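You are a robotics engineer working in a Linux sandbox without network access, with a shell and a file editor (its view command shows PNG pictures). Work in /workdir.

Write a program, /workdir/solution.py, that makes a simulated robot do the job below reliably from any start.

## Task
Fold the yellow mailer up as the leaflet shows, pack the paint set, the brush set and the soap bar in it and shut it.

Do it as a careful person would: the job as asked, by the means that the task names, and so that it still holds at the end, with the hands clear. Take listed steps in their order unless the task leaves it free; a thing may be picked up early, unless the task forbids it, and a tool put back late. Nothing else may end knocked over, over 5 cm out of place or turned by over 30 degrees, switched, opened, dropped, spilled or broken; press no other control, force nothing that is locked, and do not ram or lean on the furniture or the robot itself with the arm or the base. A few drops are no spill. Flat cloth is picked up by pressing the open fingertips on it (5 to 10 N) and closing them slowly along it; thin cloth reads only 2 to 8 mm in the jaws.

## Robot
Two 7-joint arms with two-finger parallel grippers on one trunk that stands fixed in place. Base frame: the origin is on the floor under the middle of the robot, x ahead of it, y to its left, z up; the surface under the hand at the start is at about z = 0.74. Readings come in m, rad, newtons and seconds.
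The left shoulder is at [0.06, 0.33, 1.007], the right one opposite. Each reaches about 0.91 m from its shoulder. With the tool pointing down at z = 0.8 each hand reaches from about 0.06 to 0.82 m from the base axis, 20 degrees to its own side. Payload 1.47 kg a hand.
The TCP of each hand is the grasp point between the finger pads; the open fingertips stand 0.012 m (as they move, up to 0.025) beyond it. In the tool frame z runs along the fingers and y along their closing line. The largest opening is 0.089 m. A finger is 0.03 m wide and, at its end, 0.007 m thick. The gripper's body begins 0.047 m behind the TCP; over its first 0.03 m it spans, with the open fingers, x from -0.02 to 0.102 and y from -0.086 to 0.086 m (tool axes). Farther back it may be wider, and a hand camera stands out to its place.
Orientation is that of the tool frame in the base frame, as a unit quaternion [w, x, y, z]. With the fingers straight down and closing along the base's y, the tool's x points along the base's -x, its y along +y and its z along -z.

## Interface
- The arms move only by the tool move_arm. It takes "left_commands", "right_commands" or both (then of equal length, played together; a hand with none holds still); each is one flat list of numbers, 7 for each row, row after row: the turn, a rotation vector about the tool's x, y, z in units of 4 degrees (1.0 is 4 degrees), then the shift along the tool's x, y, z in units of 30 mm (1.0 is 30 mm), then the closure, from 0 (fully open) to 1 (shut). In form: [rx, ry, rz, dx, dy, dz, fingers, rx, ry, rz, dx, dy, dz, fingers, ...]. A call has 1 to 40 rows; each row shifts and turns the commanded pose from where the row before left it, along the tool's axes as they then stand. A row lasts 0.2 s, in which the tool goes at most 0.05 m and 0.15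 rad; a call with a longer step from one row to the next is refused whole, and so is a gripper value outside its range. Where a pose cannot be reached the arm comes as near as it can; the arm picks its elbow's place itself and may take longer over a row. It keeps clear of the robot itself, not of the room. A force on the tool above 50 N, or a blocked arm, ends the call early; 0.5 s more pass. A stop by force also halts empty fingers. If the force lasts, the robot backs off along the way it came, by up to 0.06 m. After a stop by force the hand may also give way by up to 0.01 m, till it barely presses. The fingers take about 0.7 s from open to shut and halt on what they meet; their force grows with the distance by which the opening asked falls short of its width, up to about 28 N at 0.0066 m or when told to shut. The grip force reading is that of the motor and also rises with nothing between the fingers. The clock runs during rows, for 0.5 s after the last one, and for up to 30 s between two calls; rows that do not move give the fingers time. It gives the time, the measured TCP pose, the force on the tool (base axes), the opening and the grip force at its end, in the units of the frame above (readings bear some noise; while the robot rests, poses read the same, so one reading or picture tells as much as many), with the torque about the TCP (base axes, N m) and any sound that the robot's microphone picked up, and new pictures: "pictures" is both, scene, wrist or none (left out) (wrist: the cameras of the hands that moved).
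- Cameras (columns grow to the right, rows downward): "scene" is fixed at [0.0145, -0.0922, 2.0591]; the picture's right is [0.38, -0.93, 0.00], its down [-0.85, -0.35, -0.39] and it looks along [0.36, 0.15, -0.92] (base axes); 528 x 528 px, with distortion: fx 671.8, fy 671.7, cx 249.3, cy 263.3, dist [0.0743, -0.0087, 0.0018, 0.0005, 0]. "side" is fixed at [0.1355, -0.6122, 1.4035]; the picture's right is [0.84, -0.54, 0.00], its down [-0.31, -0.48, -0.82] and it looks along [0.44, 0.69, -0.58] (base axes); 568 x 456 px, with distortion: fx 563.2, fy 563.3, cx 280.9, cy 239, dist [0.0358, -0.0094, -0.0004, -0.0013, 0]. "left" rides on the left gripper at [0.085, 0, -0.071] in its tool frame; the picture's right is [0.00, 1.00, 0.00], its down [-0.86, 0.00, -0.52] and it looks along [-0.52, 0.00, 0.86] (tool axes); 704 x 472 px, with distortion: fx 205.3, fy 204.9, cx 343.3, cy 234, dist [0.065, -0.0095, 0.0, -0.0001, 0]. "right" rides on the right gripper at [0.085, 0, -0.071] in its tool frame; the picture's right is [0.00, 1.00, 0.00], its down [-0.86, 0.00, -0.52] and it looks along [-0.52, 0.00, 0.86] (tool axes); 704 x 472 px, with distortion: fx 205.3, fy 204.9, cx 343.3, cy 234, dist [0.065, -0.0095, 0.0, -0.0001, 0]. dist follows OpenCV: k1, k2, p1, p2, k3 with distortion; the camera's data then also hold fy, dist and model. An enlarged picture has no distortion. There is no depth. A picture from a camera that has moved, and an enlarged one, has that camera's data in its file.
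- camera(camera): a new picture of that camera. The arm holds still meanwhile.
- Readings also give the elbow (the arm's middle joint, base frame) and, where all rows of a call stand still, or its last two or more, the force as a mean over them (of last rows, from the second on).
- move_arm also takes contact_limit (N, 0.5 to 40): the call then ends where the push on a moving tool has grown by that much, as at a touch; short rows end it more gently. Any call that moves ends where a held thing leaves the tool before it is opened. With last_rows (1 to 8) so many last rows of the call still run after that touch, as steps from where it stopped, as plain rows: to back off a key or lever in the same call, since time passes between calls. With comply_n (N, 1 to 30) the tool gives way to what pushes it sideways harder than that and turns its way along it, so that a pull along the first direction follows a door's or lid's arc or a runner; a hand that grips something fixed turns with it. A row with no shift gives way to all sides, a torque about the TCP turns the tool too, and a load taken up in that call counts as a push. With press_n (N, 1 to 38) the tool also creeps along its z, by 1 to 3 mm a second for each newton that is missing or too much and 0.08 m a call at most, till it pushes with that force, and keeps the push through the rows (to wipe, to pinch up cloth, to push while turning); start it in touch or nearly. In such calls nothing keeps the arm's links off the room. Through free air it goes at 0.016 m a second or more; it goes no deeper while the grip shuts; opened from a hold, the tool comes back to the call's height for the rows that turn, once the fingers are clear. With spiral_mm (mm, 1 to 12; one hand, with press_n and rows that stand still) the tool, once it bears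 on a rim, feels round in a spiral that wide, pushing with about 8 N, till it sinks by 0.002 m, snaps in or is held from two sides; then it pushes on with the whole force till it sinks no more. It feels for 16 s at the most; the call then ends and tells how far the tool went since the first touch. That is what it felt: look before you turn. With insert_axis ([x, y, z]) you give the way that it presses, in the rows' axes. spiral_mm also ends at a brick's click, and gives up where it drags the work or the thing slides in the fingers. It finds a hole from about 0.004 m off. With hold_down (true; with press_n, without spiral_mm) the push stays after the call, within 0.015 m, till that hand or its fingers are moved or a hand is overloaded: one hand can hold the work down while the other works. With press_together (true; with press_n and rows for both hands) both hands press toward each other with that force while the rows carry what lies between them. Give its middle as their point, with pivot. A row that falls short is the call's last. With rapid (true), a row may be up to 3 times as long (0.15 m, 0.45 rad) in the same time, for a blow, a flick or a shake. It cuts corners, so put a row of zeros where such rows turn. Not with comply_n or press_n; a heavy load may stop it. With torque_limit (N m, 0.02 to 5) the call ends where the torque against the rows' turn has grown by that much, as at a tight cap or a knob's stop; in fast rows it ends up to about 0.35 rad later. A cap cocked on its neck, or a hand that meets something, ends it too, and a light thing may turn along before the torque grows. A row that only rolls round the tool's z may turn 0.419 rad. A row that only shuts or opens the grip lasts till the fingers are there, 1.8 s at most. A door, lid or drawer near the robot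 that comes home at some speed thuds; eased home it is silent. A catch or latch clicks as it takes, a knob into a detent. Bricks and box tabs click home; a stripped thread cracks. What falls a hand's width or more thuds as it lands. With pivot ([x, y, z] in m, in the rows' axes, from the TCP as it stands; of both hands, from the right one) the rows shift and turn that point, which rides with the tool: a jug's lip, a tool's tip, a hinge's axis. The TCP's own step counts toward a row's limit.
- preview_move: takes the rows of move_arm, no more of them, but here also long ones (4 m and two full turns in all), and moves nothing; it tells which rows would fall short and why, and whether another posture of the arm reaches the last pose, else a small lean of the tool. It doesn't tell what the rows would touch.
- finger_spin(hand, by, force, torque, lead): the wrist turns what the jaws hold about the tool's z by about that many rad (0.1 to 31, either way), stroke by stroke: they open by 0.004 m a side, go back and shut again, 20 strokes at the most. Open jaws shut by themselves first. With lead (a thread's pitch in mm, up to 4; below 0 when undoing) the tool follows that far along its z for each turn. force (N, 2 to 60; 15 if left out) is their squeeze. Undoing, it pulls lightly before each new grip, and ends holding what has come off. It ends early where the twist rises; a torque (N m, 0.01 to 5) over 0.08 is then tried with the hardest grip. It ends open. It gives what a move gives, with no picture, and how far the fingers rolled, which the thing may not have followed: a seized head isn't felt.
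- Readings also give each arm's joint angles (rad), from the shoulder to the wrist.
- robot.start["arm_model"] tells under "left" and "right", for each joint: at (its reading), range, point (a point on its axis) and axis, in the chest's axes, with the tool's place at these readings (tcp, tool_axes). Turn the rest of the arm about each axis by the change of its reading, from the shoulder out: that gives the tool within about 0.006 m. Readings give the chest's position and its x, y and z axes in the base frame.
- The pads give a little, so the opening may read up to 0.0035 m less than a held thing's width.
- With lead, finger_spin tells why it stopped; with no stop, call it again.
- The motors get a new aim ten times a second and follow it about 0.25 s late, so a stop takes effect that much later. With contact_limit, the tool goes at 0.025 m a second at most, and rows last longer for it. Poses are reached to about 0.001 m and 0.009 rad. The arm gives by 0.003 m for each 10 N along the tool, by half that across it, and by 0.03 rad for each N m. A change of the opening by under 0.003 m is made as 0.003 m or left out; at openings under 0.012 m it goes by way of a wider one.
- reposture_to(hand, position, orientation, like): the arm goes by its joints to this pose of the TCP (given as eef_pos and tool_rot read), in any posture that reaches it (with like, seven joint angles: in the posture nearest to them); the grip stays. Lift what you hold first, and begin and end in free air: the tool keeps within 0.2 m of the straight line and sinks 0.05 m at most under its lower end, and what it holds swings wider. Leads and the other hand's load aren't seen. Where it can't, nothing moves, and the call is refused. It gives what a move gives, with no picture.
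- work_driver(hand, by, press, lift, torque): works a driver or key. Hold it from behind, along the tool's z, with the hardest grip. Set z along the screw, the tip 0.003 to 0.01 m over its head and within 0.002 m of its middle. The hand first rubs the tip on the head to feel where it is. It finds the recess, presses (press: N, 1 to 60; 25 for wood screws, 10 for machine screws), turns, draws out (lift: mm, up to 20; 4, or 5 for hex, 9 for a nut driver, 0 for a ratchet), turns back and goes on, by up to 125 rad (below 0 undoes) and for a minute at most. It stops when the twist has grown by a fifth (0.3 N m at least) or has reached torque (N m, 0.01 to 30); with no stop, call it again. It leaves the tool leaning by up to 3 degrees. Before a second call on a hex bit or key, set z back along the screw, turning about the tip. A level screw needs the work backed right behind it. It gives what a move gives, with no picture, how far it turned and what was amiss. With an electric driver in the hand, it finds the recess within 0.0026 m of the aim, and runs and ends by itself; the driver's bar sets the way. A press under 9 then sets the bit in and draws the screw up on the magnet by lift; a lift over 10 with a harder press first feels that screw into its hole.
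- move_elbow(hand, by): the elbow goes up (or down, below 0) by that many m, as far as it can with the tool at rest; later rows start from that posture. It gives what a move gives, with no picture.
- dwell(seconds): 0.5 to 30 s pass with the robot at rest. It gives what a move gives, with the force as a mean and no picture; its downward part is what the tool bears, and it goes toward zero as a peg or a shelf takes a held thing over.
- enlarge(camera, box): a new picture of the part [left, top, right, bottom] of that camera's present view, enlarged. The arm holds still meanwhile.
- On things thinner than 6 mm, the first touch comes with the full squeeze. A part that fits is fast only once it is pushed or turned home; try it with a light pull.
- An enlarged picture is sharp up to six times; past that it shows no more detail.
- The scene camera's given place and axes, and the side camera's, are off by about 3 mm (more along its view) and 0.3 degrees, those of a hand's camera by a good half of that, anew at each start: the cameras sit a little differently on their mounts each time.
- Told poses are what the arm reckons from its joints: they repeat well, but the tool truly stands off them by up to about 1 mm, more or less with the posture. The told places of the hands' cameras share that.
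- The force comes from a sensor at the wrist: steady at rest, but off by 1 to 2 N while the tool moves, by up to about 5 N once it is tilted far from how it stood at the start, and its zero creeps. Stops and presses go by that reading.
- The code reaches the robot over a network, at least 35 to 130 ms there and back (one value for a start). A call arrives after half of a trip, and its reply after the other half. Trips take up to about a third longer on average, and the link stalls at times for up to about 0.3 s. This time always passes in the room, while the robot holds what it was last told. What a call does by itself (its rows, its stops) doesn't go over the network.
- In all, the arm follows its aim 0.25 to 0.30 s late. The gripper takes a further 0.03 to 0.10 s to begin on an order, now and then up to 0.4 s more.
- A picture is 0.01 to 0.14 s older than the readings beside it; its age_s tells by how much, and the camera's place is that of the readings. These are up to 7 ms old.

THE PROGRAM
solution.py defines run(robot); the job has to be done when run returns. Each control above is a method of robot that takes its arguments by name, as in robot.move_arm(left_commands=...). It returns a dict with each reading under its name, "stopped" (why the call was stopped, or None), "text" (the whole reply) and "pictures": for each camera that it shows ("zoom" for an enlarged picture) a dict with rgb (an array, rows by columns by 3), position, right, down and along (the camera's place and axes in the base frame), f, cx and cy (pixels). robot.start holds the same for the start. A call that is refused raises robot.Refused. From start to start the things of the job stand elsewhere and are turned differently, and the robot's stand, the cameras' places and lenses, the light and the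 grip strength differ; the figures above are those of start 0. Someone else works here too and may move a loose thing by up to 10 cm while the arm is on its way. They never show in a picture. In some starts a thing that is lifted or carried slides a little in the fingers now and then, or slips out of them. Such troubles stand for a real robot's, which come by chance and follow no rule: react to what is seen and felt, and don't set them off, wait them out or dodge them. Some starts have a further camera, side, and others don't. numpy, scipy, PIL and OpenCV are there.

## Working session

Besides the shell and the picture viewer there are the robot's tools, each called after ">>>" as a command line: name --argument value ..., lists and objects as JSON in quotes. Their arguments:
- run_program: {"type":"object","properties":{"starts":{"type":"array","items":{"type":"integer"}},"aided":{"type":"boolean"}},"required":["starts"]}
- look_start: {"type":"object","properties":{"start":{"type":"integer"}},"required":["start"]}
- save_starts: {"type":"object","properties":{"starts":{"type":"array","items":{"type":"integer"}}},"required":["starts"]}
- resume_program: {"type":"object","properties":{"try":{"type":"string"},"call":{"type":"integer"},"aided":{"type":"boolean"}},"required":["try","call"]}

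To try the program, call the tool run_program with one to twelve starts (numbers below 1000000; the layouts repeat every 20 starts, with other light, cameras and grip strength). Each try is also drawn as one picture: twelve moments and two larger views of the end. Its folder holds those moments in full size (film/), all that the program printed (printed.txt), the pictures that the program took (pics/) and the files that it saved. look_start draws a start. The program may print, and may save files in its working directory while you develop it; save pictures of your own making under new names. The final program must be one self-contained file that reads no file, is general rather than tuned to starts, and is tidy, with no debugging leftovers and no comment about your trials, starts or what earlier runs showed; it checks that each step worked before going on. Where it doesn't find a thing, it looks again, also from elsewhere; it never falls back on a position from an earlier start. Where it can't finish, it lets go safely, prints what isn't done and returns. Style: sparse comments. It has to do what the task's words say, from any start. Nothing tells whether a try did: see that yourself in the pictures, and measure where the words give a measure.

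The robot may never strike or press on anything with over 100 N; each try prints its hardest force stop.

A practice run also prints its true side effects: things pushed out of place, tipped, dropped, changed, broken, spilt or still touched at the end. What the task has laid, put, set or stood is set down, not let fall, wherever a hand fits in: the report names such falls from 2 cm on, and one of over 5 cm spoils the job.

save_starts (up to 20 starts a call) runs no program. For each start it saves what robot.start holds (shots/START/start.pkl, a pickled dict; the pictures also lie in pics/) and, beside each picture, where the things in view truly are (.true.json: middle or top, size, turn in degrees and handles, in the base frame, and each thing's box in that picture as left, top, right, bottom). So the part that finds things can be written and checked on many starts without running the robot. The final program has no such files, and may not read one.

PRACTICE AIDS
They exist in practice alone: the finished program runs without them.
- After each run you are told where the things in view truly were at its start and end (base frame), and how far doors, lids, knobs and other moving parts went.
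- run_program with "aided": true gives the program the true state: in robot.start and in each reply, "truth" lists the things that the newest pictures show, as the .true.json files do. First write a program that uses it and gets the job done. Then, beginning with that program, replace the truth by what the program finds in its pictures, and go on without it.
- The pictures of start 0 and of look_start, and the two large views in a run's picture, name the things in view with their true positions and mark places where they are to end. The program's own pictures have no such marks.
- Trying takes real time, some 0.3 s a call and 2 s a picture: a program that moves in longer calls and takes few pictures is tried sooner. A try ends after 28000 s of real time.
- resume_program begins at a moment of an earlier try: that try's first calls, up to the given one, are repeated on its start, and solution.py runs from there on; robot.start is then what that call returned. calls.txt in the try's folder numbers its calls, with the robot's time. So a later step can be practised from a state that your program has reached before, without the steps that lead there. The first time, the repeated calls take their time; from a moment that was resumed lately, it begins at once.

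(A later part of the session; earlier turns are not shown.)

```bash
cd /workdir; cat src/core.py src/fold.py
```

```text
import re
from contextlib import suppress

import cv2
import numpy as np
from scipy.spatial import cKDTree
from scipy.spatial.transform import Rotation

# Lengths are in mm and angles in degrees; the origin lies on the table top, under the base frame's z axis.
TABLE = np.array([0.0, 0.0, 0.74])
OPEN = 88.7
CARD = 2.6
HIGH = 265
REACH = 700
X, Y, Z = np.eye(3)
DOWN = np.diag([-1.0, 1.0, -1.0])
SIDE = {"left": 1, "right": -1}
SHOULDER = {hand: np.array([60.0, 330 * k, 267]) for hand, k in SIDE.items()}
REST = [0.1, -0.3, -0.5, 2.3, 0.4, 1.4, 1.1]
OTHER = {"left": "right", "right": "left"}


class Trouble(Exception):
    pass


class OutOfReach(Trouble):
    pass


def vec(*a):
    return np.array(a, float)


def unit(v):
    return v / np.linalg.norm(v)


def sin(a):
    return np.sin(np.radians(a))


def cos(a):
    return np.cos(np.radians(a))


def bearing(v):
    return np.degrees(np.arctan2(v[1], v[0]))


def wrap(a, period=360):
    return (a + period / 2) % period - period / 2


def turn(axis, angle):
    return Rotation.from_rotvec(unit(axis) * np.radians(angle)).as_matrix()


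def steps(a, b, size):
    return np.linspace(a, b, max(1, int(np.ceil(abs(b - a) / size))) + 1)[1:]


def aim(along, camera):
    """Tool axes with the fingers pointing along one direction and the camera toward another."""
    z = unit(along)
    x = unit(camera - z * (camera @ z))
    return np.column_stack([x, np.cross(z, x), z])


def swing(along):
    axis = np.cross(-Z, along)
    size = np.linalg.norm(axis)
    return turn(axis, np.degrees(np.arctan2(size, -along[2]))) if size > 1e-9 else np.eye(3)


def finger_reach(gap):
    return np.sqrt(55 ** 2 - (max(gap, 0) / 2 - 8.9) ** 2) - 30


class Pose:
    """A frame; for a hand, the point between its fingertips and the opening."""

    def __init__(self, p, R=np.eye(3), gap=None):
        self.p, self.R, self.gap = np.array(p, float), R, gap

    def __matmul__(self, other):
        if isinstance(other, Pose):
            return Pose(self.p + self.R @ other.p, self.R @ other.R, other.gap)
        return np.asarray(other, float) @ self.R.T + self.p

    def inverse(self):
        return Pose(-self.R.T @ self.p, self.R.T)

    def moved(self, by):
        return Pose(self.p + by, self.R, self.gap)

    def back(self, by):
        return self.moved(-by * self.R[:, 2])

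    def opened(self, gap):
        return Pose(self.p, self.R, gap)

    def tcp(self):
        return self.p - self.R[:, 2] * finger_reach(self.gap)

    @property
    def heading(self):
        return bearing(self.R[:, 0])


def about(point, axis, angle):
    R = turn(axis, angle)
    return Pose(point - R @ point, R)


def flat(x, y, heading):
    return Pose([x, y, 0], turn(Z, heading))


def between(a, b, part):
    return flat(*(a.p + (b.p - a.p) * part)[:2], a.heading + wrap(b.heading - a.heading) * part)


def apart(a, b):
    """How far two places differ, a degree counting as 2 mm."""
    return np.linalg.norm((a.p - b.p)[:2]) + 2 * abs(wrap(a.heading - b.heading))


def resting(hand):
    out = SIDE[hand] * Y
    return Pose(vec(400, 0, HIGH) + out * 370, aim(-Z - out * 0.7, out), OPEN)


def wrist_from_shoulder(hand, pose):
    return pose.back(271).p - SHOULDER[hand]


def within_reach(hand, pose):
    """The pose, drawn in toward the shoulder at the same height if the arm would be stretched."""
    arm = wrist_from_shoulder(hand, pose)
    level = arm * (1, 1, 0)
    return pose.moved(-unit(level) * max(0, np.linalg.norm(level) - np.sqrt(max(0, REACH ** 2 - arm[2] ** 2))))


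def need(condition, otherwise):
    if not condition:
        raise Trouble(otherwise)


class Arms:
    def __init__(self, robot):
        self.robot = robot
        self.last = dict(robot.start)
        self.aimed = {h: self.pose(h) for h in SIDE}
        self.holding = set()
        self.clicks = 0

    def pose(self, hand):
        w, x, y, z = self.last[hand + "_tool_rot"]
        R = Rotation.from_quat([x, y, z, w]).as_matrix()
        gap = min(self.gap(hand), OPEN)
        return Pose((self.last[hand + "_eef_pos"] - TABLE) * 1e3 + R[:, 2] * finger_reach(gap), R, gap)

    def gap(self, hand):
        return self.last[hand + "_finger_gap"] * 1e3

    def force(self, hand):
        return np.array(self.last[hand + "_ft_force"])

    def call(self, name, **arguments):
        try:
            reply = getattr(self.robot, name)(**arguments)
        except self.robot.Refused as refusal:
            raise Trouble(str(refusal))
        self.last.update(reply)
        self.clicks += sum(line.count("click") for line in reply["text"].splitlines() if line.startswith("heard"))
        return reply

    def go(self, speed=200, spin=40, rest=0, options=None, **paths):
        """Runs the hands through lists of poses together; returns why it was stopped, if it was."""
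        paths = {h: p if isinstance(p, list) else [p] for h, p in paths.items()}
        trail = {h: [self.aimed[h]] for h in paths}
        for i in range(max(map(len, paths.values()))):
            legs, count = {}, 1
            for h, path in paths.items():
                a, b = trail[h][-1], path[min(i, len(path) - 1)]
                b = b.opened(a.gap) if b.gap is None else b
                legs[h] = a, b, Rotation.from_matrix(a.R.T @ b.R).as_rotvec()
                angle = np.linalg.norm(legs[h][2])
                way = np.linalg.norm(b.tcp() - a.tcp())
                count = max(count, int(np.ceil(max(way / speed, np.degrees(angle) / spin) * 5 - 1e-6)))
            for h, (a, b, rv) in legs.items():
                for t in np.arange(1, count + 1) / count:
                    R = a.R @ Rotation.from_rotvec(rv * t).as_matrix()
                    trail[h].append(Pose(a.p + (b.p - a.p) * t, R, a.gap + (b.gap - a.gap) * t))
        for poses in trail.values():
            poses += poses[-1:] * rest
        done, total = 0, len(poses) - 1
        while done < total:
            part = {h: [self.aimed[h]] + t[done + 1:done + 41] for h, t in trail.items()}
            rows = {h + "_commands": [x for a, b in zip(t, t[1:]) for x in self.row(a, b)] for h, t in part.items()}
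            borne = {h: self.force(h)[2] for h in SIDE if h not in paths}
            reply = self.call("move_arm", **rows, **(options or {}))
            stopped = reply["stopped"]
            for h, t in part.items():
                self.aimed[h] = t[-1]
            self.log(paths, stopped)
            for h, t in part.items():
                if not stopped and h + " hand out of reach" in reply["text"] and self.strayed(h):
                    self.aimed[h] = self.pose(h).opened(t[-1].gap)
                    raise OutOfReach(f"the {h} hand fell short")
            if not stopped:
                done += 40
                continue
            for h in part:
                self.aimed[h] = self.pose(h)
            for h, force in borne.items():
                # A stop also ends the push of the hand that stands still.
                if force > 8 and self.force(h)[2] < force / 2:
                    pressing, self.aimed[h] = self.aimed[h], self.pose(h).opened(self.aimed[h].gap)
                    self.go(**{h: pressing}, speed=30)
                    self.note("pressed again", h)
            lost = re.search(r"row (\d+) \((\w+) hand\): the held thing left", stopped)
            if not lost and options and "contact_limit" in options and "passed its limit" not in stopped:
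                return stopped
            if not lost or lost[2] in self.holding:
                raise Trouble(stopped)
            # Resting fingers that come off the card also count as a lost hold.
            done += int(lost[1]) - 1
            for h, t in trail.items():
                t[done] = self.aimed[h]
        return None

    def strayed(self, hand, by=4):
        aimed, pose = self.aimed[hand], self.pose(hand)
        angle = np.degrees(Rotation.from_matrix(aimed.R.T @ pose.R).magnitude())
        return max(np.linalg.norm(aimed.tcp() - pose.tcp()), 2 * angle) > by + np.linalg.norm(self.force(hand)) / 2

    def log(self, hands, stopped):
        pass

    @staticmethod
    def row(a, b):
        rv = np.degrees(Rotation.from_matrix(a.R.T @ b.R).as_rotvec()) / 4
        shift = a.R.T @ (b.tcp() - a.tcp()) / 30
        return [float(x) for x in (*rv, *shift, np.clip(1 - b.gap / OPEN, 0, 1))]

    @staticmethod
    def roll_of(hand, pose, wrist=0.0):
        """The roll about the fingers, counted so that the last joint is near the given angle."""
        roll = bearing(-(swing(pose.R[:, 2]).T @ pose.R)[:, 0])
        middle = bearing(wrist_from_shoulder(hand, pose)) + (178 + np.degrees(wrist)) * SIDE[hand]
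        return middle + wrap(roll - middle)

    def route(self, hand, goal, height):
        """Poses up to a safe height, over to above the goal and down to it."""
        a = self.aimed[hand]
        goal = goal.opened(a.gap) if goal.gap is None else goal
        p, q = (vec(*t.p[:2], max(t.p[2], height)) for t in (a, goal))
        r0, r1 = self.roll_of(hand, a, self.last[hand + "_joint angles"][6]), self.roll_of(hand, goal)
        path = [Pose(p, a.R, a.gap)]
        for t in steps(0, 1, 1 / (1 + abs(r1 - r0) // 45)):
            R = swing(unit(a.R[:, 2] * (1 - t) + goal.R[:, 2] * t)) @ turn(Z, r0 + (r1 - r0) * t) @ DOWN
            path.append(Pose(p + (q - p) * t, R, a.gap + (goal.gap - a.gap) * t))
        return [within_reach(hand, pose) for pose in path] + [goal]

    def travel(self, hand, goal, height=HIGH):
        if self.strayed(hand, 3):
            self.aimed[hand] = self.pose(hand).opened(self.aimed[hand].gap)
        try:
            self.go(speed=240, spin=42, **{hand: self.route(hand, goal, height)})
        except OutOfReach:
            self.unwind(hand)
            self.go(speed=240, spin=42, **{hand: self.route(hand, goal, HIGH)})

    def unwind(self, hand):
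        """Brings the arm to its resting posture by its joints."""
        pose = self.aimed[hand]
        if abs(pose.p[1]) < 300:
            with suppress(OutOfReach):
                self.go(**{hand: pose.moved(Z * max(0, HIGH + 60 - pose.p[2]))})
        self.reposture(hand, resting(hand), REST)

    def reposture(self, hand, goal, like):
        goal = goal.opened(self.aimed[hand].gap)
        x, y, z, w = Rotation.from_matrix(goal.R).as_quat().tolist()
        self.call("reposture_to", hand=hand, position=(goal.tcp() / 1e3 + TABLE).tolist(), orientation=[w, x, y, z], like=like)
        self.aimed[hand] = goal

    def dwell(self, seconds):
        self.call("dwell", seconds=seconds)


FRONT = vec(-61.5, 0, CARD / 2)
BACK = vec(61.5, 0, CARD / 2)


def front_grip(angle, v, height=33, lean=0, gap=0, side=-1):
    """A hand astride the front wall, in the mailer's frame."""
    up = -X * cos(angle) + Z * sin(angle)
    return Pose(FRONT + up * height + Y * v, aim(-up * cos(lean) - side * Y * sin(lean), side * Y), gap)


def drag_spots(quarter):
    """Two points far apart on the blank, for the left and the right hand, after so many quarter turns."""
    spots = [(270, 0, 0), (-90, 0, 0)] if quarter % 2 else [(10, 190, 0), (10, -190, 0)]
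    return dict(zip(SIDE, np.array(spots if quarter % 4 < 2 else spots[::-1], float)))


def drag_touch(point):
    """Shut fingertips on a point of the blank, in the table's frame."""
    R = aim(X * np.clip((point[0] - 480) / 600, -0.25, 0.4) - Z, X)
    return Pose([*point[:2], CARD + leading(R, Z)], R, 0)


def blank_hold():
    return Pose([25, 40, CARD], aim(-Z - X * 0.2, X), 70)


def scoop(angle, push):
    """The right hand's lower finger under the rim of the front wall, which overhangs the table."""
    R, gap = front_grip(65, 0).R, 88 - angle * 0.9
    rim = FRONT + 63 * (Z * sin(angle) - X * cos(angle)) - Y * 42
    return Pose(rim + R[:, 2] * 24 + (X * sin(65) + Z * cos(65)) * (gap / 2 + push), R, gap)


def hung(angle):
    """The front crease is lifted and the tuck flap stays on the table."""
    return about(FRONT, Y, angle).moved(Z * 362.5 * sin(angle))


def back_grip(angle, gap=0):
    """The left hand astride the back wall's corner, over the ear, in the mailer's frame."""
    up = X * cos(angle) + Z * sin(angle)
    return Pose(BACK + up * 57 + Y * 77, aim(-Y * cos(11) - up * sin(11), up), gap)


def pitched(angle):
    return about(vec(-61.5, 0, 0), -Y, angle)


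def leading(R, toward):
    """How far the corner of the shut fingertips stands out in a direction."""
    return np.abs(toward @ R[:, :2]) @ [16, 7]


def ear_push(side, end, angle, wall=80):
    """Shut fingertips against an ear's outer face; end is -1 at the front wall and 1 at the back wall."""
    up = end * X * cos(wall) + Z * sin(wall)
    inward = -end * X * sin(wall) + Z * cos(wall)
    along = side * Y * cos(angle) + inward * sin(angle)
    outer = side * Y * sin(angle) - inward * cos(angle)
    R = aim(-Z - side * Y * 0.8 + X * max(end, 0) * min(angle + 20, 120) / 300, side * Y)
    touch = vec(end * 61.5, side * 90.3, CARD / 2) + up * 17 + along * 45
    return Pose(touch + outer * (leading(R, outer) + CARD / 2), R, 0)


def side_wall(hand, *angles):
    return {f"{hand} {part}": angle for part, angle in zip(("outer", "top", "inner"), angles)}


def side_locked(hand):
    return {**side_wall(hand, 90, 90, 90), "front": 89, "back": 89, hand + " front ear": 90, hand + " back ear": 90}


def side_sprung(hand):
    return side_wall(hand, 50, 45, 66)


def floor_hold(side):
    return Pose([-7, 37 * side, CARD], aim(-Z - side * Y * 0.17, side * Y), 30)


def side_jaws(side, inner, lean, gap):
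    """Jaws across a side wall; inner is the inner finger's tip, as (outward, up) from the floor's crease."""
    out = side * Y
    across = out * cos(lean) - Z * sin(lean)
    tip = vec(-6, 93 * side, CARD / 2) + out * inner[0] + Z * inner[1]
    return Pose(tip + across * gap / 2, aim(-out * sin(lean) - Z * cos(lean), -X), gap)


def side_raise(side, angle):
    lean = np.interp(angle, [20, 90], [50, 45])
    return side_jaws(side, (113 * cos(angle) + 7 * sin(angle), 113 * sin(angle) - 7 * cos(angle)), lean, 0)


def side_roll(side, angle):
    lean = np.interp(angle, [60, 90, 120, 150, 175], [45, 30, 15, 5, 0])
    off = CARD / 2 + 7 * max(0, cos(angle + lean))
    inner = (-7 * sin(angle / 2) - 46 * sin(angle) + off * cos(angle), 63 + 7 * cos(angle / 2) + 46 * cos(angle) + off * sin(angle))
    outer = np.interp(angle, [60, 90, 150, 175], [10, 7, 6, 1.5])
    return side_jaws(side, inner, lean, max(0, outer - inner[0]) / cos(lean))


def ear_press(side, part):
    return Pose([5 - 6.5 * part, 95 * side, 68 - 16 * part], aim(-Z, side * Y), 58 - 30 * part)


def side_pinch(side, gap, lean, height=8):
    """The outer finger lies against the outer wall and the inner one bears on the inner wall's foot."""
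    return side_jaws(side, (min(2 - gap - 40 * sin(lean), -3.3 - gap / 2), height + gap * sin(lean)), lean, gap)


def slot(name, hand):
    """Where an item is set down in the mailer."""
    u, v, z, heading = {"soap bar": (-8, -20, 0, 180), "paint set": (0, 18, 0, 180), "brush set": (-14, 0, 18, 90 * SIDE[hand])}[name]
    return flat(u, v, heading).moved(Z * (CARD + z))


LID = vec(61.5, 0, 63 + CARD / 2)


def lid_frame(angle):
    """x runs from the lid's hinge to its front, z out of its outer face; the angle is 0 upright and 90 shut."""
    along = Z * cos(angle) - X * sin(angle)
    return Pose(LID, np.column_stack([along, -Y, np.cross(along, -Y)]))


def wing_grip(side, fold, lid, gap=0):
    frame = lid_frame(lid)
    along, outer = frame.R[:, 0], frame.R[:, 2]
    out = side * Y * cos(fold) - outer * sin(fold)
    return Pose(LID + side * Y * 82.7 + along * 90 + out * 20, aim(-along * cos(11) - out * sin(11), -out), gap)


def tuck_frame(lid, fold):
    return Pose(lid_frame(lid) @ vec(119.5, 0, 0), lid_frame(lid + fold).R)


def tuck_grip(lid, fold, gap=0):
    return tuck_frame(lid, fold) @ Pose([32, -60, 0], aim(Y, -X), gap)


def tuck_lift(lid, fold, gap=0):
    """A grip near the tuck flap's end; open, the inner finger stays close to the flap and clear of the front wall."""
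    return tuck_frame(lid, fold) @ Pose([42, -60, gap / 5], aim(Y + X * 0.2, -X), gap)


def tuck_jaws(lid, fold, down=38):
    """One fingertip on the lid and the other on the tuck flap, so far down from its crease."""
    back = lid_frame(lid) @ vec(86, -48, CARD / 2)
    front = tuck_frame(lid, fold) @ vec(down, -48, CARD / 2)
    return Pose((back + front) / 2, aim(np.cross(back - front, -Y), -Y), np.linalg.norm(back - front))


def tuck_reach(lid):
    """The same jaws on their way down, the front fingertip over the tuck flap."""
    tip = lambda a: tuck_frame(a, 55) @ vec(38, 0, 0)
    return tuck_jaws(44, 55).moved(tip(lid) - tip(44))


def tuck_in(lid):
    """The front fingertip rides up the flap as it enters, and so stays clear of the front wall."""
    return tuck_jaws(lid, np.interp(lid, [63, 74], [120, 100]), np.interp(lid, [58, 74], [38, 23]))


def lid_push(lid):
    across = turn(Y, -8) @ X
    return Pose(lid_frame(lid) @ vec(86, -48, CARD / 2) - across * 33, aim(np.cross(across, -Y), -Y), 66)


def rim_hold(side):
    return Pose([0, 104 * side, 62], aim(-Z - side * Y * 0.33, side * Y), OPEN)
```

```bash
cd /workdir; sed -n 1,360p src/job.py
```

```text
class Worker(Arms):
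    """Moves and looks, with poses given in the mailer's frame."""

    def __init__(self, robot):
        super().__init__(robot)
        self.sight = Sight()
        self.box, self.loose, self.views = None, {}, []
        self.folds = dict.fromkeys(self.sight.mailer.panels, 0)

    def shoot(self, names=CAMERAS):
        return [self.sight.view(name, self.call("camera", camera=name)["pictures"][name]) for name in names]

    def expect(self, folds, spread=12):
        self.folds.update(folds)
        self.loose.update(dict.fromkeys(folds, spread))

    def look(self, options=({},)):
        """Finds the mailer; the options are other ways in which it may be folded."""
        self.views = self.shoot()
        loose = {**self.loose, **{name: 8 for folds in options for name in folds}}
        found = self.sight.follow(self.views, self.box, [{**self.folds, **folds} for folds in options], loose)
        need(found, "the mailer isn't seen as it should be")
        (self.box, self.folds), self.loose = found, {}

    def look_around(self, options=({},)):
        """Finds the mailer with the hands parked or, failing that, from above it."""
        with suppress(Trouble):
            return self.look(options)
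        for hand, side in SIDE.items():
            self.travel(hand, Pose([480, 190 * side, HIGH + 30], aim(-Z, side * Y), OPEN))
        self.look(options)
        for hand in SIDE:
            self.park(hand)

    def move(self, hand, path, **how):
        path = path if isinstance(path, list) else [path]
        return self.go(**{hand: [self.box @ p for p in path]}, **how)

    def approach(self, hand, pose, by=25, height=HIGH, speed=60):
        self.travel(hand, (self.box @ pose).back(by), height)
        self.move(hand, pose, speed=speed)

    def hover(self, hand, pose, height=HIGH):
        """Goes to a pose near the loose mailer and makes sure that it still stands there."""
        for _ in range(4):
            before = self.box
            self.travel(hand, before @ pose, height)
            self.look()
            if apart(before, self.box) < 15:
                return self.move(hand, pose)
        raise Trouble("the mailer keeps moving")

    def pinch(self, hand, pose, what):
        self.move(hand, pose.opened(0), rest=4)
        need(1.5 < self.gap(hand) < 5, f"the {what} isn't in the {hand} hand")
        self.holding.add(hand)

    def leave(self, hand, by=60, gap=None):
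        self.holding.discard(hand)
        if gap is not None:
            self.go(**{hand: self.aimed[hand].opened(gap)}, rest=1)
        self.go(**{hand: self.aimed[hand].back(by)}, speed=120)

    def park(self, hand):
        self.travel(hand, resting(hand))
        if np.abs(np.subtract(self.last[hand + "_joint angles"], REST)).max() > 0.5:
            self.unwind(hand)

    def press(self, hand, force, pull=None):
        """Presses down; with pull, it also draws toward the robot with that force."""
        for _ in range(4):
            felt = self.force(hand)
            missing = vec(0 if pull is None else pull - felt[0], 0, max(0, force - felt[2]))
            if np.linalg.norm(missing) > 3:
                self.go(**{hand: self.aimed[hand].moved(-missing / (2, 2, 2.8))}, speed=20, rest=1)

    def let_go(self):
        """Frees the hands after a mishap: what is carried is set down, and the hand that holds the mailer down leaves last."""
        for hand in sorted(SIDE, key=lambda hand: (self.force(hand)[2] > 6, hand in self.holding, self.aimed[hand].p[2])):
            carrying = self.holding == {hand} and self.gap(hand) > 1.5 and self.last[hand + "_grip_force"] > 4
            self.holding.discard(hand)
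            drop = self.aimed[hand].p[2] - (0 if self.gap(hand) > 20 else 40)
            with suppress(Trouble):
                if carrying and drop > 0:
                    self.go(**{hand: self.aimed[hand].moved(-Z * drop)}, speed=25, options={"contact_limit": 4})
                if self.aimed[hand].p[2] < HIGH - 20:
                    self.leave(hand, 80, min(OPEN, self.gap(hand) + 16) if self.gap(hand) > 1 else None)
        for hand in SIDE:
            with suppress(Trouble):
                self.park(hand)

    def attempt(self, step, arguments, options):
        """Does a step; after a mishap it looks at what has become of the mailer and tries again."""
        for tries in range(7):
            try:
                if tries:
                    self.expect({name: angle for name, angle in self.folds.items() if angle > 10}, 8)
                    self.look_around([{}] + options)
                getattr(self, step)(*arguments)
                return True
            except Trouble as trouble:
                print(f"{step.replace('_', ' ')}: {trouble}")
                self.let_go()
        return False


class Packer(Worker):
    """Finds the table and the things to pack, and carries them."""

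    def survey(self):
        first = [self.sight.view(name, self.robot.start["pictures"][name]) for name in CAMERAS]
        found = self.sight.follow(first, None, [self.folds], {})
        self.box = found[0] if found else None
        for hand in SIDE:
            self.park(hand)
        self.look_around()
        self.sight.correct(first, self.sight.drift)
        views = self.views + first
        self.edge = self.sight.front_edge(views)
        need(self.edge, "the table's edge isn't seen")
        self.ground = grid((550, 0), (450, 750), 5)
        bare = np.any([view.above(view.table, self.ground) for view in views], 0) & (self.ground[..., 0] > self.edge)
        self.bare = cv2.medianBlur(bare.astype(np.uint8), 5) > 0
        self.brink = flat(max(self.edge + 82, 323), 0, 0)
        self.bench = flat(np.clip(520, self.edge + 95, self.edge + 300), 0, 0)
        self.midway = flat(min(self.bench.p[0], self.edge + 135), 0, 0)
        self.items, self.packed = {name: self.sight.item(views, name) for name in ITEMS}, {}
        for name in ITEMS:
            self.items[name] = self.items[name] or self.seek(name)

    def inside(self, place):
        return (np.abs(self.box.inverse() @ place.p)[:2] < (62, 93)).all()

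    def hemmed(self, place):
        """Whether a thing lies so close beside the upright mailer that the open hand would push it."""
        return self.folds["back"] > 45 and not self.inside(place) and (np.abs(self.box.inverse() @ place.p)[:2] < (140, 200)).all()

    def check_items(self):
        """Takes the items' places from the last look; one that lies outside the mailer counts as not packed."""
        for name in ITEMS:
            seen = self.sight.item(self.views, name)
            if seen and (name in self.items or not self.inside(seen)):
                self.items[name] = seen

    def find(self, views, name, near=None):
        """An item's place: on the table, in the mailer, or on another item."""
        seen = self.sight.item(views, name, near.p[:2], (200, 200)) if near else self.sight.item(views, name)
        newest = {view.name: view for view in self.views + views}.values()
        loose = {other: place for other, place in self.items.items() if place and other != name}
        if not seen and near and not self.inside(near):
            seen = self.sight.piled(views, name, near.p * (1, 1, 0), loose)
        if not seen or self.inside(seen):
            packed = {other: self.box @ place for other, place in self.packed.items() if other != name}
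            seen = self.sight.piled(newest, name, self.box @ (Z * slot(name, "left").p), packed) or seen
        for place in loose.values():
            seen = seen or self.sight.piled(newest, name, place.p * (1, 1, 0), loose)
        return seen

    def seek(self, name):
        self.views = self.shoot()
        spot = self.find(self.views, name)
        lookouts = [Pose([x, y, HIGH], aim(-Z, X), OPEN) for x, y in ((420, 400), (420, -400), (600, 300), (600, -300))]
        if self.folds["back"] > 45:
            lookouts.insert(0, self.box @ Pose([-15, 10, 100], aim(-Z, -X), 60))
        for pose in lookouts:
            if spot is None:
                hand = "left" if pose.p[1] > -200 else "right"
                self.travel(hand, pose)
                spot = self.find(self.shoot(["scene", hand]), name)
                self.park(hand)
        need(spot, f"the {name} isn't seen")
        return spot

    def patch(self, *shapes):
        """The cells of the table's map that lie within the hulls of some sets of points."""
        cells = np.zeros(self.bare.shape, np.uint8)
        for points in shapes:
            corners = np.rint((points - self.ground[0, 0])[:, 1::-1] / 5).astype(np.int32)
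            cv2.fillConvexPoly(cells, cv2.convexHull(corners), 1)
        return cells > 0

    def footprint(self, name, margin):
        half = vec(*ITEMS[name][:2], 0) / 2 + margin
        return self.patch(self.items[name] @ (half * [(1, 1, 0), (1, -1, 0), (-1, -1, 0), (-1, 1, 0)]))

    def work_area(self, dragging):
        shapes = [[(place.p[0] + u, v, 0) for place in (self.midway, self.bench) for u in (-130, 190) for v in (-335, 335)]]
        if dragging:
            places = [between(self.box, self.brink, t) for t in np.linspace(0, 1, 8)] + [self.midway]
            shapes += [place @ (self.sight.mailer.points * 1.05) for place in places]
        return self.patch(*map(np.array, shapes))

    def item_grip(self, name):
        """The hand for an item, the item's frame with x toward the camera, the grip in it and a sideways lean."""
        spot, (_, width, height) = self.items[name], ITEMS[name]
        hand = "left" if spot.p[1] > 0 else "right"
        gap = width + (13 if self.inside(spot) else 24)
        choices = []
        for place in (spot, spot @ flat(0, 0, 180)):
            twist = abs(wrap(place.heading - bearing(spot.p - SHOULDER[hand])))
            camera = place @ (X * 110)
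            crowded = camera[0] > self.edge + 470 and abs(camera[1]) < 400 or self.inside(spot) and camera[0] > self.box.p[0] + 30
            for pitch in range(-30, 31, 5):
                for roll in range(-8, 9, 4):
                    tip = max(height - 9, 3 + 16 * sin(abs(pitch)) + 45 * sin(abs(roll)))
                    grip, lean = Pose(Z * tip, turn(Y, pitch) @ aim(-Z, X), gap), about(Z * tip, X, roll)
                    if np.linalg.norm(wrist_from_shoulder(hand, place @ lean @ grip)) < REACH:
                        cost = abs(pitch) + 3 * abs(roll) + twist / 100 + 500 * (twist > 160) + 100 * crowded
                        choices.append((cost, len(choices), place, grip, lean))
        need(choices, f"the {name} is out of reach")
        return hand, *min(choices)[2:]

    def take(self, name):
        """Lifts an item a little; returns the hand and its grip in the item's frame."""
        width = ITEMS[name][1]
        for _ in range(6):
            hand, place, grip, lean = self.item_grip(name)
            self.reach(hand, (self.on_top(name) if self.hemmed(place) else place @ lean @ grip).back(70))
            seen = self.find(self.shoot([hand]), name, place)
            if seen is None:
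                self.park(hand)
                self.items[name] = self.seek(name)
                continue
            self.items[name] = seen
            if np.linalg.norm(seen.p - place.p) > 25 or abs(wrap(seen.heading - place.heading, 180)) > 15:
                continue
            if self.hemmed(place):
                u, v, _ = self.box.inverse() @ seen.p
                self.drag_item(hand, name, vec(min(0, -10 - u) * (abs(v) > 110), np.copysign(245, v) - v, 0))
                continue
            if self.inside(seen) and (np.abs(self.box.inverse() @ seen.p - slot(name, hand).p)[:2] > (18, 9)).any():
                self.centre(hand, name)
                continue
            pose = Pose(seen.p, turn(Z, place.heading + wrap(seen.heading - place.heading, 180))) @ lean @ grip
            self.go(**{hand: pose.back(28)}, speed=70)
            self.go(**{hand: pose}, speed=25, options={"contact_limit": 8})
            self.go(**{hand: self.aimed[hand].opened(width - 3)}, rest=4)
            self.go(**{hand: self.aimed[hand].moved(Z * 30)}, speed=80, rest=1)
            if self.carries(hand, name):
                self.holding.add(hand)
                return hand, grip.opened(width - 3)
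            self.note("missed", hand)
            self.leave(hand, 60, grip.gap)
        raise Trouble(f"the {name} couldn't be picked up")

    def reach(self, hand, pose):
        """Goes to a pose over an item; over the mailer the hand comes down in front of the lid."""
        if self.inside(pose) and not self.inside(self.aimed[hand]):
            self.travel(hand, Pose(self.box @ vec(-25, 0, 110), pose.R, pose.gap))
        self.travel(hand, pose, 0 if self.inside(pose) else HIGH)

    def on_top(self, name):
        return Pose(self.items[name].p + Z * 12, self.box.R @ aim(-Z, -X), 0)

    def drag_item(self, hand, name, way):
        """Drags an item by its top; the way is given in the mailer's axes."""
        way = self.box.R @ way
        self.go(**{hand: self.on_top(name).back(30)}, speed=70, rest=2)
        self.go(**{hand: self.on_top(name)}, speed=25, options={"contact_limit": 3})
        pressed = self.aimed[hand].back(-1)
        self.go(**{hand: [pressed, pressed.moved(way)]}, speed=25, rest=1)
        self.note("item dragged", hand)
        self.leave(hand, 70)
        self.items[name] = self.items[name].moved(way)

    def centre(self, hand, name):
        """Brings an item that has fallen into the mailer to where the jaws fit round it."""
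        holder = OTHER[hand]
        self.approach(holder, rim_hold(SIDE[holder]), 30, speed=25)
        self.press(holder, 16)
        self.go(**{hand: self.on_top(name).back(65)}, rest=2)
        self.drag_item(hand, name, (slot(name, hand).p - self.box.inverse() @ self.items[name].p) * (1, 1, 0))
        self.leave(holder, 40)
        self.park(holder)

    def carries(self, hand, name):
        return abs(self.gap(hand) - ITEMS[name][1]) < 2 and self.last[hand + "_grip_force"] > 4

    def set_down(self, hand, name, pose):
        self.go(**{hand: pose.moved(Z * 12)}, speed=80)
        for force in (3, 6):
            self.go(**{hand: pose.moved(-Z * 3)}, speed=12, options={"contact_limit": force})
            need(self.carries(hand, name), f"the {name} has left the hand")
            if self.pose(hand).p[2] < pose.p[2] + 4:
                break
        need(self.pose(hand).p[2] < pose.p[2] + 9, f"the {name} doesn't go all the way down")
        self.note("down " + name, hand)
        self.leave(hand, 30, ITEMS[name][1] + 6)

    def handy(self, hand):
        """The cells of the table's map on a hand's side that it reaches with ease."""
        away = np.linalg.norm((self.ground - SHOULDER[hand])[..., :2], axis=2)
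        return (np.abs(away - 450) < 150) & (self.ground[..., 1] * SIDE[hand] > 0)

    def carry(self, hand, name, goal):
        """Carries an item low over the table, by a point that keeps it from passing over the others."""
        start = self.aimed[hand]
        others = [self.footprint(other, 0) for other in self.items if other != name]
        free = self.patch(self.ground[self.bare]) & ~np.any(others, 0)
        risk = np.maximum(0, ITEMS[name][0] / 2 + 25 - 5 * cv2.distanceTransform(free.astype(np.uint8), cv2.DIST_L2, 3))
        points = np.vstack([goal.p, self.ground[self.handy(hand) & self.bare & ~self.work_area(False)]]) * (1, 1, 0)
        cost = 30.0 * (np.arange(len(points)) > 0)
        for end in (start.p * (1, 1, 0), points[0]):
            cells = (np.linspace(end, points, 20) - self.ground[0, 0])[..., 1::-1] / 5
            cost += np.linalg.norm(points - end, axis=1) * (1 + View.read(risk, cells).mean(0) / 3)
        self.note(f"via {cost.argmin()} {points[cost.argmin()]} from {start.p} to {goal.p}")
        if cost.argmin():
            self.travel(hand, Pose(points[cost.argmin()] + Z * start.p[2], start.R), 42)
        self.travel(hand, goal, 42)

    def stow(self, name, area):
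        """Sets an item down beside the area where the mailer is folded."""
        length, width, _ = ITEMS[name]
        hand, grip = self.take(name)
        taken = np.any([area] + [self.footprint(other, 25) for other in self.items if other != name], 0)
        free = (self.bare | self.footprint(name, 15)) & ~taken
        room = cv2.erode(free.astype(np.uint8), np.ones((length // 5 + 8, width // 5 + 8)), borderValue=0) > 0
        room &= self.handy(hand)
        need(room.any(), f"there is no room for the {name}")
        spots = self.ground[room]
        spot = flat(*spots[np.linalg.norm(spots - self.bench.p - SIDE[hand] * Y * 410, axis=1).argmin(), :2], 0)
        self.carry(hand, name, (spot @ grip).moved(Z * 30))
        self.set_down(hand, name, spot @ grip)
        self.items[name] = spot
        self.park(hand)

    def in_the_way(self, dragging):
        area = self.work_area(dragging)
        return [name for name in self.items if (area & self.footprint(name, 5)).any()]

    def too_far(self, name):
        return self.item_grip(name)[2].R[2, 2] > -0.999

    def clear(self, dragging=False):
        self.check_items()
        for name in self.items:
            if name in self.in_the_way(dragging) or self.too_far(name):
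                self.stow(name, self.work_area(dragging))

    def pack(self, name):
        self.check_items()
        if name not in self.items:
            return
        if self.too_far(name):
            self.stow(name, self.work_area(False))
        try:
            hand, grip = self.take(name)
        except Trouble:
            if not self.inside(self.items[name]):
                raise
            print(f"The {name} is left as it has fallen into the mailer.")
            self.packed[name] = self.box.inverse() @ self.items.pop(name)
            return self.let_go()
        side, place = SIDE[hand], slot(name, hand)
        u, v, _ = place.p
        start = self.box.inverse() @ self.aimed[hand]
        if self.inside(self.aimed[hand]):
            place = Pose(place.p, turn(Z, start.heading + wrap(place.heading - start.heading, 180)))
```

```bash
cd /workdir; sed -n 360,702p src/job.py; cat src/main.py
```

```text
            place = Pose(place.p, turn(Z, start.heading + wrap(place.heading - start.heading, 180)))
        R = (place @ grip).R
        if not self.inside(self.aimed[hand]):
            self.move(hand, Pose([start.p[0], side * max(start.p[1] * side, 290), 42], start.R))
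            self.carry(hand, name, self.box @ Pose([-20, 280 * side, 45], aim(-Z, side * Y)))
            self.hover(hand, Pose([-20, 215 * side, 45], R), 45)
            grip = self.grip_seen(hand, name, grip)
            over = (place @ grip).moved(Z * (75 - place.p[2]))
            self.move(hand, [over.moved(vec(-20 - u, 190 * side - v, 0)), over.moved(vec(-6, 12 * side, 0)), (place @ grip).moved(Z * 25)], speed=170)
        self.set_down(hand, name, self.box @ place @ grip)
        del self.items[name]
        self.packed[name] = place
        if name == "soap bar":
            # Pushed aside, it leaves room for the fingers that bring the paint set.
            self.move(hand, [Pose([u, 22, 36], R, 0), Pose([u, 22, 10], R), Pose([u, -22, 10], R), Pose([u, -14, 10], R)], speed=40)
            self.packed[name] = place.moved(-Y * 30)
        self.move(hand, Pose([-30, 0, 150], R))
        self.park(hand)
        self.look()
        self.check_items()
        need(name not in self.items, f"the {name} lies outside the mailer")

    def grip_seen(self, hand, name, grip):
        """The grip, corrected by how far the item has slid along the jaws."""
        held = self.pose(hand) @ grip.inverse()
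        seen = self.sight.item([view for view in self.views if view.name == hand], name, held.p[:2], (120, 120), held.p[2])
        slid = (held.inverse() @ seen.p)[0] if seen else 0
        self.note(f"slid {seen and held.inverse() @ seen.p} true {TR.get(name) and held.inverse() @ (vec(*TR[name]['centre']) * 1e3 - Z * 740)}")
        return grip.moved(-X * slid * (abs(slid) > 6))


class Folder(Packer):
    def at_brink(self, slack=0):
        off = self.box.p - self.brink.p
        return abs(off[0]) < 4 + slack and abs(off[1]) < 15 + slack and abs(self.box.heading) < 3 + slack / 2

    def drag(self):
        """Slides and turns the blank toward the table's edge under the fingertips of both hands."""
        before, askew = self.box, wrap(self.box.heading, 90)
        twist = np.clip(-before.heading, -55 - askew, 55 - askew)
        goal = between(before, self.brink, -twist / before.heading if twist else 1)
        first = spots = drag_spots(round(before.heading / 90))
        touch = lambda places, z: {hand: [drag_touch(place @ spots[hand]).moved(Z * z) for place in places] for hand in SIDE}
        for hand, poses in touch([before], 40).items():
            self.travel(hand, poses[0])
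        self.look()
        if apart(before, self.box) > 15 or self.in_the_way(True):
            return
        self.go(**touch([self.box], 6), speed=80)
        self.go(**touch([self.box], -4.5), speed=25, rest=1)
        for _ in range(5):
            # The fingertips slip a little, so a stroke must be short enough to keep them on the card.
            way = apart(self.box, goal) + 1
            places = [between(self.box, goal, t) for t in steps(0, min(1 + 2 / (way + 4), 120 / way), 40 / way)]
            self.go(**touch(places, -4.5), speed=80, rest=1)
            self.note("dragged", *SIDE)
            self.box = places[-1]
            self.look()
            spots = {hand: self.box.inverse() @ self.aimed[hand].p for hand in SIDE}
            near = self.at_brink() if apart(goal, self.brink) < 1 else apart(self.box, goal) < 30
            if near or max(np.linalg.norm((spots[hand] - first[hand])[:2]) for hand in SIDE) > 35:
                break
        self.go(**{hand: self.aimed[hand].moved(Z * 60) for hand in SIDE}, speed=120)

    def bring_to_edge(self):
        """Brings the blank's front wall over the table's edge; the left hand ends up holding the blank down."""
        for _ in range(14):
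            self.clear(True)
            if not self.at_brink():
                self.drag()
                for hand in SIDE:
                    self.park(hand)
                if not self.at_brink():
                    continue
            self.hover("left", blank_hold().moved(Z * 40))
            self.move("left", blank_hold().moved(Z * 6), speed=80)
            self.move("left", blank_hold().moved(-Z * 3.5), speed=25, rest=1)
            self.press("left", 18, 2)
            self.look()
            if self.at_brink(4):
                return
            self.leave("left", 40)
        raise Trouble("the mailer can't be brought to the table's edge")

    def scoop_front(self):
        self.bring_to_edge()
        self.approach("right", scoop(0, -9), 40, 200, 80)
        self.move("right", scoop(0, 2), speed=25)
        self.move("right", [scoop(a, 2 if a <= 30 else 1) for a in steps(0, 65, 5)], speed=40)
        self.note("scooped", *SIDE)
        self.move("right", [front_grip(65, -42, gap=8), front_grip(65, -42)], speed=30, rest=2)
        self.leave("left", 40)
        self.pinch("right", front_grip(65, -42), "front wall")
        self.park("left")

    def raise_front(self):
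        angle = max(65, self.folds["front"])
        if angle > 65:
            self.take_front("right", angle, self.box, 0)
        else:
            self.scoop_front()
        self.box = (self.midway if self.midway.p[0] < 450 else self.brink).moved(Z * 1.5)
        self.move("right", front_grip(angle, -42), speed=80)
        self.move("right", [front_grip(a, -42) for a in steps(angle, 136, 7)], speed=80)
        self.dwell(25)
        self.move("right", [front_grip(a, -42) for a in steps(136, 80, 7)], speed=80)
        self.expect({"front": 80}, 3)
        self.look()

    def raise_back(self):
        if "right" not in self.holding:
            if self.folds["back"] > 68:
                return
            self.take_front("right", 80, self.midway, 0)
        grip = self.box.inverse() @ self.aimed["right"]
        carry = lambda a: self.box @ hung(a) @ about(FRONT, Y, -0.3 * a) @ grip
        self.go(right=[carry(a) for a in steps(0, 36, 4)], speed=120)
        self.approach("left", hung(36) @ back_grip(0, 50), 90, speed=80)
        self.pinch("left", hung(36) @ back_grip(0), "back wall")
        down = steps(36, 0, 3)
        self.go(right=[carry(a) for a in down], left=[self.box @ hung(a) @ back_grip(78 * (1 - a / 36)) for a in down], speed=100)
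        self.leave("right", 60, 30)
        self.travel("right", self.box @ Pose([-60, -300, 200], aim(-Z, -Y)), 200)
        self.park("right")
        self.move("left", [pitched((a - 78) * 0.2) @ back_grip(a) for a in steps(78, 136, 6)], speed=100)
        self.dwell(25)
        self.move("left", [pitched(max(0, a - 90) * 0.25) @ back_grip(a) for a in steps(136, 88, 6)], speed=100)
        self.leave("left", 100, 40)
        self.park("left")
        self.expect({"front": 80, "back": 78})
        self.look()
        need(self.folds["back"] > 68, "the back wall doesn't stay up")

    def take_front(self, hand, angle, place, lean=12):
        """Takes the mailer by its front wall and slides it to a place."""
        side = SIDE[hand]
        grip = front_grip(angle, 42 * side, lean=lean, gap=40, side=side)
        self.hover(hand, grip.back(60))
        self.move(hand, grip, speed=120)
        self.pinch(hand, grip, "front wall")
        self.box = place
        self.move(hand, grip.opened(0), speed=80)

    def fold_ears(self, hand):
        side, holder = SIDE[hand], OTHER[hand]
        self.clear()
        self.take_front(holder, 84, self.bench)
        for end, most in ((1, 157), (-1, 150)):
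            self.approach(hand, ear_push(side, end, -20).moved(X * end * 7), 60, HIGH if end > 0 else 100, 100)
            self.move(hand, [ear_push(side, end, a) for a in steps(-20, most, 12)], speed=70, rest=10)
            eased = ear_push(side, end, most - 30)
            self.move(hand, [eased, eased.back(70)], speed=100)
        self.park(hand)
        self.leave(holder, 60, 30)
        self.park(holder)
        self.expect({hand + " front ear": 83, hand + " back ear": 83, "front": 80, "back": 73}, 10)
        self.look()
        need(min(self.folds[f"{hand} {end} ear"] for end in ("front", "back")) > 68, f"the {hand} ears don't stay in")

    def crease_side(self, far):
        """Rolls the mailer onto a side flap, so that the flap stays off the table afterwards."""
        hand, side = OTHER[far], SIDE[far]
        self.take_front(hand, np.clip(self.folds["front"], 84, 88), self.bench)
        grip = self.box.inverse() @ self.aimed[hand]
        rolls = [about(vec(0, 93 * side, 0), -side * X, a).moved(-side * Y * a * 1.7) @ grip for a in np.linspace(0, 60, 9)]
        self.move(hand, rolls[1:], speed=120, rest=5)
        self.move(hand, rolls[-2:1:-1], speed=120)
        self.move(hand, grip, speed=25, options={"contact_limit": 12})
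        self.leave(hand, 60, 30)
        self.expect({far + " outer": 27})

    def roll(self, hand, start, end):
        """Swings the inner wall on; where it snags, it is eased back and tried again."""
        for _ in range(3):
            if not self.move(hand, [side_roll(SIDE[hand], a) for a in steps(start, end, 5)], speed=40, options={"contact_limit": 11}):
                return
            self.move(hand, side_roll(SIDE[hand], start), speed=40)
        raise Trouble(f"the {hand} inner wall is stuck")

    def press_ears(self, hand):
        """Pressing on the far ears holds the mailer and pulls the front and back walls upright."""
        self.travel(hand, self.box @ ear_press(SIDE[hand], 0).moved(Z * 5), 90)
        self.move(hand, [ear_press(SIDE[hand], t) for t in np.linspace(0, 1, 6)], speed=15, rest=1)
        need(self.force(hand)[2] > 2, f"the {hand} ears aren't held down")

    def lock_tabs(self, hand):
        """Swings the inner wall's tabs over their slots; rocking the eased jaws works them in."""
        side = SIDE[hand]
        self.move(hand, [side_pinch(side, *s) for s in ((29, -4), (25, -2), (21, -1), (17, 0), (13, 0), (8, 0), (0, 0))], rest=3)
        self.note("pinched", hand, OTHER[hand])
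        rocking = [side_jaws(side, (-7, height), lean, 14) for height, lean in ((8, -6), (8, -6), (5, -11), (5, -11), (5, -11), (3, -3))]
        for _ in range(4 if self.gap(hand) < 14 else 0):
            caught = self.clicks
            self.move(hand, rocking, spin=4, rest=1)
            self.note("swept", hand, OTHER[hand])
            if caught:
                break

    def raise_side(self, hand):
        """Brings a side wall upright, with its inner wall level over the mailer."""
        side, holder = SIDE[hand], OTHER[hand]
        rolled = self.folds[hand + " top"] + self.folds[hand + " inner"] > 70
        bare_ears = self.folds[holder + " inner"] < 45
        self.clear()
        if self.folds[hand + " outer"] < 15:
            self.crease_side(hand)
        self.hover(holder, floor_hold(-side).back(80), 100)
        if rolled and bare_ears:
            self.press_ears(holder)
        else:
            self.move(holder, floor_hold(-side).back(10), speed=80)
            self.move(holder, floor_hold(-side), speed=25)
            self.press(holder, 18)
        first = side_raise(side, 10).moved(side * Y * 30)
        if rolled:
            first = side_roll(side, 60).opened(OPEN).moved(side * Y * 60 * cos(self.folds[hand + " outer"]))
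        self.go(**{hand: self.aimed[hand].opened(first.gap)})
        self.reposture(hand, self.box @ first.moved(Z * 150 + side * Y * 30), [-1.6, 1.3, 1.2, 2.45, -0.7, 0.7, -2.9])
        self.move(hand, first.moved(Z * 25))
        self.move(hand, [first] + [side_raise(side, a) for a in np.arange(10, 91, 10) if not rolled], speed=70)
        self.move(hand, [side_roll(side, a) for a in steps(50 if rolled else 0, 85, 10)], speed=40)
        self.note("rolled", hand, holder)
        if bare_ears and not rolled:
            self.press_ears(holder)

    def roll_side(self, hand):
        side, holder = SIDE[hand], OTHER[hand]
        self.raise_side(hand)
        firm = eased = self.aimed[holder]
        if self.folds[holder + " inner"] < 45:
            # The near ears must be right down while the wall's top folds, but the end walls mustn't pinch it afterwards.
            firm, eased = firm.moved(-Z * 9), firm.moved(-Z)
        self.note("held", hand, holder)
        self.roll(hand, 85, 115)
        self.note("half", hand, holder)
        self.go(**{holder: firm}, speed=15, rest=1)
        self.roll(hand, 115, 155)
        self.clicks = 0
        # Where the tabs don't catch, the mailer is set free to centre itself in the jaws.
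        for lift in (0, 20, 0, 20):
            self.move(hand, side_pinch(side, 33, -5), speed=25)
            self.note("low", hand, holder)
            self.go(**{holder: eased.moved(Z * lift)}, speed=20)
            self.lock_tabs(hand)
            if self.clicks:
                break
        self.move(hand, side_pinch(side, 32, 0, 12).moved(side * Y * 8), speed=30)
        self.leave(hand, 70)
        self.leave(holder, 70)
        if not self.clicks:
            self.check_side(hand)
        self.move(hand, [Pose([-4, 89 * side, z], DOWN, 0) for z in (82, 80, 78, 76, 66)], speed=30)
        self.press(hand, 27)
        self.note("seated", hand)
        need(self.clicks or self.pose(hand).p[2] < 66.4, f"the {hand} wall's tabs aren't in their slots")
        self.leave(hand, 50)
        self.park(holder)
        self.park(hand)
        self.check_side(hand)

    def check_side(self, hand):
        self.expect({name: angle for name, angle in self.folds.items() if "ear" in name}, 5)
        self.look([side_locked(hand), side_sprung(hand)])
        need(self.folds[hand + " outer"] > 80, f"the {hand} wall has sprung open")

    def fold_wings(self):
        lid = self.folds["lid"]
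        grips = {hand: wing_grip(side, self.folds[hand + " wing"], lid, 50) for hand, side in SIDE.items()}
        self.travel("right", self.box @ grips["right"].back(70))
        self.hover("left", grips["left"].back(70))
        self.move("right", grips["right"].back(70))
        self.go(**{hand: self.box @ grip for hand, grip in grips.items()}, speed=70)
        self.go(**{hand: self.aimed[hand].opened(0) for hand in SIDE}, rest=4)
        need(all(1.5 < self.gap(hand) < 5 for hand in SIDE), "the lid's wings aren't in the hands")
        states = lambda wing: [(wing + (94 - wing) * t, lid) for t in steps(0, 1, 0.085)] + [(94, a) for a in steps(lid, 62, 5)]
        self.go(**{hand: [self.box @ wing_grip(side, *s) for s in states(self.folds[hand + " wing"])] for hand, side in SIDE.items()}, speed=80)
        self.dwell(20)
        self.go(**{hand: self.aimed[hand].opened(16) for hand in SIDE}, rest=1)
        self.go(**{hand: self.aimed[hand].back(50) for hand in SIDE}, speed=80)
        for hand in SIDE:
            self.park(hand)
        self.expect({"lid": 40, "left wing": 87, "right wing": 87})
        self.look()
        need(min(self.folds[hand + " wing"] for hand in SIDE) > 75, "the lid's wings aren't in the mailer")

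    def reopen_lid(self):
        """Lifts the lid by a tuck flap that has stayed outside."""
        lid, fold = self.folds["lid"], self.folds["tuck"]
        self.approach("left", tuck_lift(lid, fold, 24), 70)
        self.pinch("left", tuck_lift(lid, fold), "tuck flap")
        self.move("left", [tuck_lift(a, fold) for a in steps(lid, 38, 6)], speed=60)
        self.note("lifted", "left")
        self.leave("left", 60, 30)
        self.park("left")
        self.expect({"lid": 44})
        self.look()
        need(self.folds["lid"] < 56, "the lid doesn't open again")

    def crease_tuck(self):
        """The lid is bent further down, too: if it sprang back, its wings would come to sit on the side walls."""
        state = vec(self.folds["lid"], self.folds["tuck"])
        self.approach("left", tuck_grip(*state, 70), 70, speed=100)
        self.pinch("left", tuck_grip(*state), "tuck flap")
        for goal, seconds in (((45, 87), 12), ((68 if state[0] < 42 else 45, 52), 6), ((43, 52), 1)):
            self.move("left", [tuck_grip(*(state + (goal - state) * t)) for t in steps(0, 1, 0.1)], speed=80)
            self.dwell(seconds)
            self.note("crease", "left")
            state = vec(*goal)
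        self.leave("left", 60, 30)
        self.park("left")
        self.expect({"lid": 41, "tuck": 51})
        self.look()
        need(self.folds["tuck"] > 35, "the tuck flap isn't creased")

    def insert_tuck(self):
        if self.folds["lid"] > 56:
            self.reopen_lid()
        self.crease_tuck()
        self.travel("left", self.box @ tuck_reach(15))
        self.move("left", [tuck_reach(a) for a in steps(15, 44, 8)], speed=60)
        self.note("down", "left")
        self.move("left", [tuck_jaws(44, a) for a in steps(55, 120, 5)], speed=40)
        self.note("tuck", "left")
        self.move("left", [tuck_in(a) for a in steps(44, 74, 2.5)], speed=30)
        self.note("in", "left")

    def shut_lid(self):
        self.hover("right", rim_hold(-1).back(30))
        self.move("right", rim_hold(-1), speed=25)
        self.press("right", 20, 2)
        if self.folds["tuck"] < 75:
            self.insert_tuck()
        else:
            self.travel("left", self.box @ lid_push(60))
        self.move("left", [lid_push(a) for a in np.linspace(80, 93, 4)], speed=30, rest=1)
        self.note("shut", "left")
        self.dwell(20)
        for hand in SIDE:
            self.leave(hand, 40)
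            self.park(hand)
        self.expect({"lid": 90, "tuck": 89, "left wing": 89, "right wing": 89}, 8)
        self.look([{}, {"lid": 60, "tuck": 60}, {"lid": 70, "tuck": 38}])
        need(self.folds["lid"] > 86 and self.folds["tuck"] > 75, "the lid doesn't stay shut")


def plan():
    """The steps: what each one does, its method and arguments, and the folds that a mishap in it may leave."""
    yield "find the mailer and the things to pack", "survey", (), []
    yield "raise the front wall", "raise_front", (), [{"front": a} for a in (0, 45, 80)]
    yield "raise the back wall", "raise_back", (), [{"back": a} for a in (0, 40, 78)]
    for hand in ("left", "right"):
        ears = [{hand + " back ear": back, hand + " front ear": front} for back, front in ((0, 0), (45, 0), (83, 0), (83, 45), (83, 83))]
        yield f"fold the {hand} ears in", "fold_ears", (hand,), ears
    for hand in ("right", "left"):
        walls = [side_wall(hand, *angles) for angles in ((0, 0, 0), (27, 0, 0), (50, 20, 20))]
        yield f"roll the {hand} wall over and lock it", "roll_side", (hand,), walls + [side_sprung(hand), side_locked(hand)]
    for name in ITEMS:
        yield f"pack the {name}", "pack", (name,), []
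    wings = [{"lid": lid, "left wing": wing, "right wing": wing} for lid, wing in ((0, 0), (0, 45), (30, 50), (40, 87))]
    yield "fold the lid's wings in", "fold_wings", (), wings
    yield "tuck the lid in", "shut_lid", (), [{"lid": lid, "tuck": tuck} for lid, tuck in ((40, 0), (41, 51), (60, 60), (70, 38), (80, 98), (90, 89))]


def run(robot):
    folder = Folder(robot)
    todo = list(plan())
    while todo and folder.attempt(*todo[0][1:]):
        todo.pop(0)
    print("Not done: " + "; ".join(step[0] for step in todo) if todo else "The mailer is packed and shut.")
```

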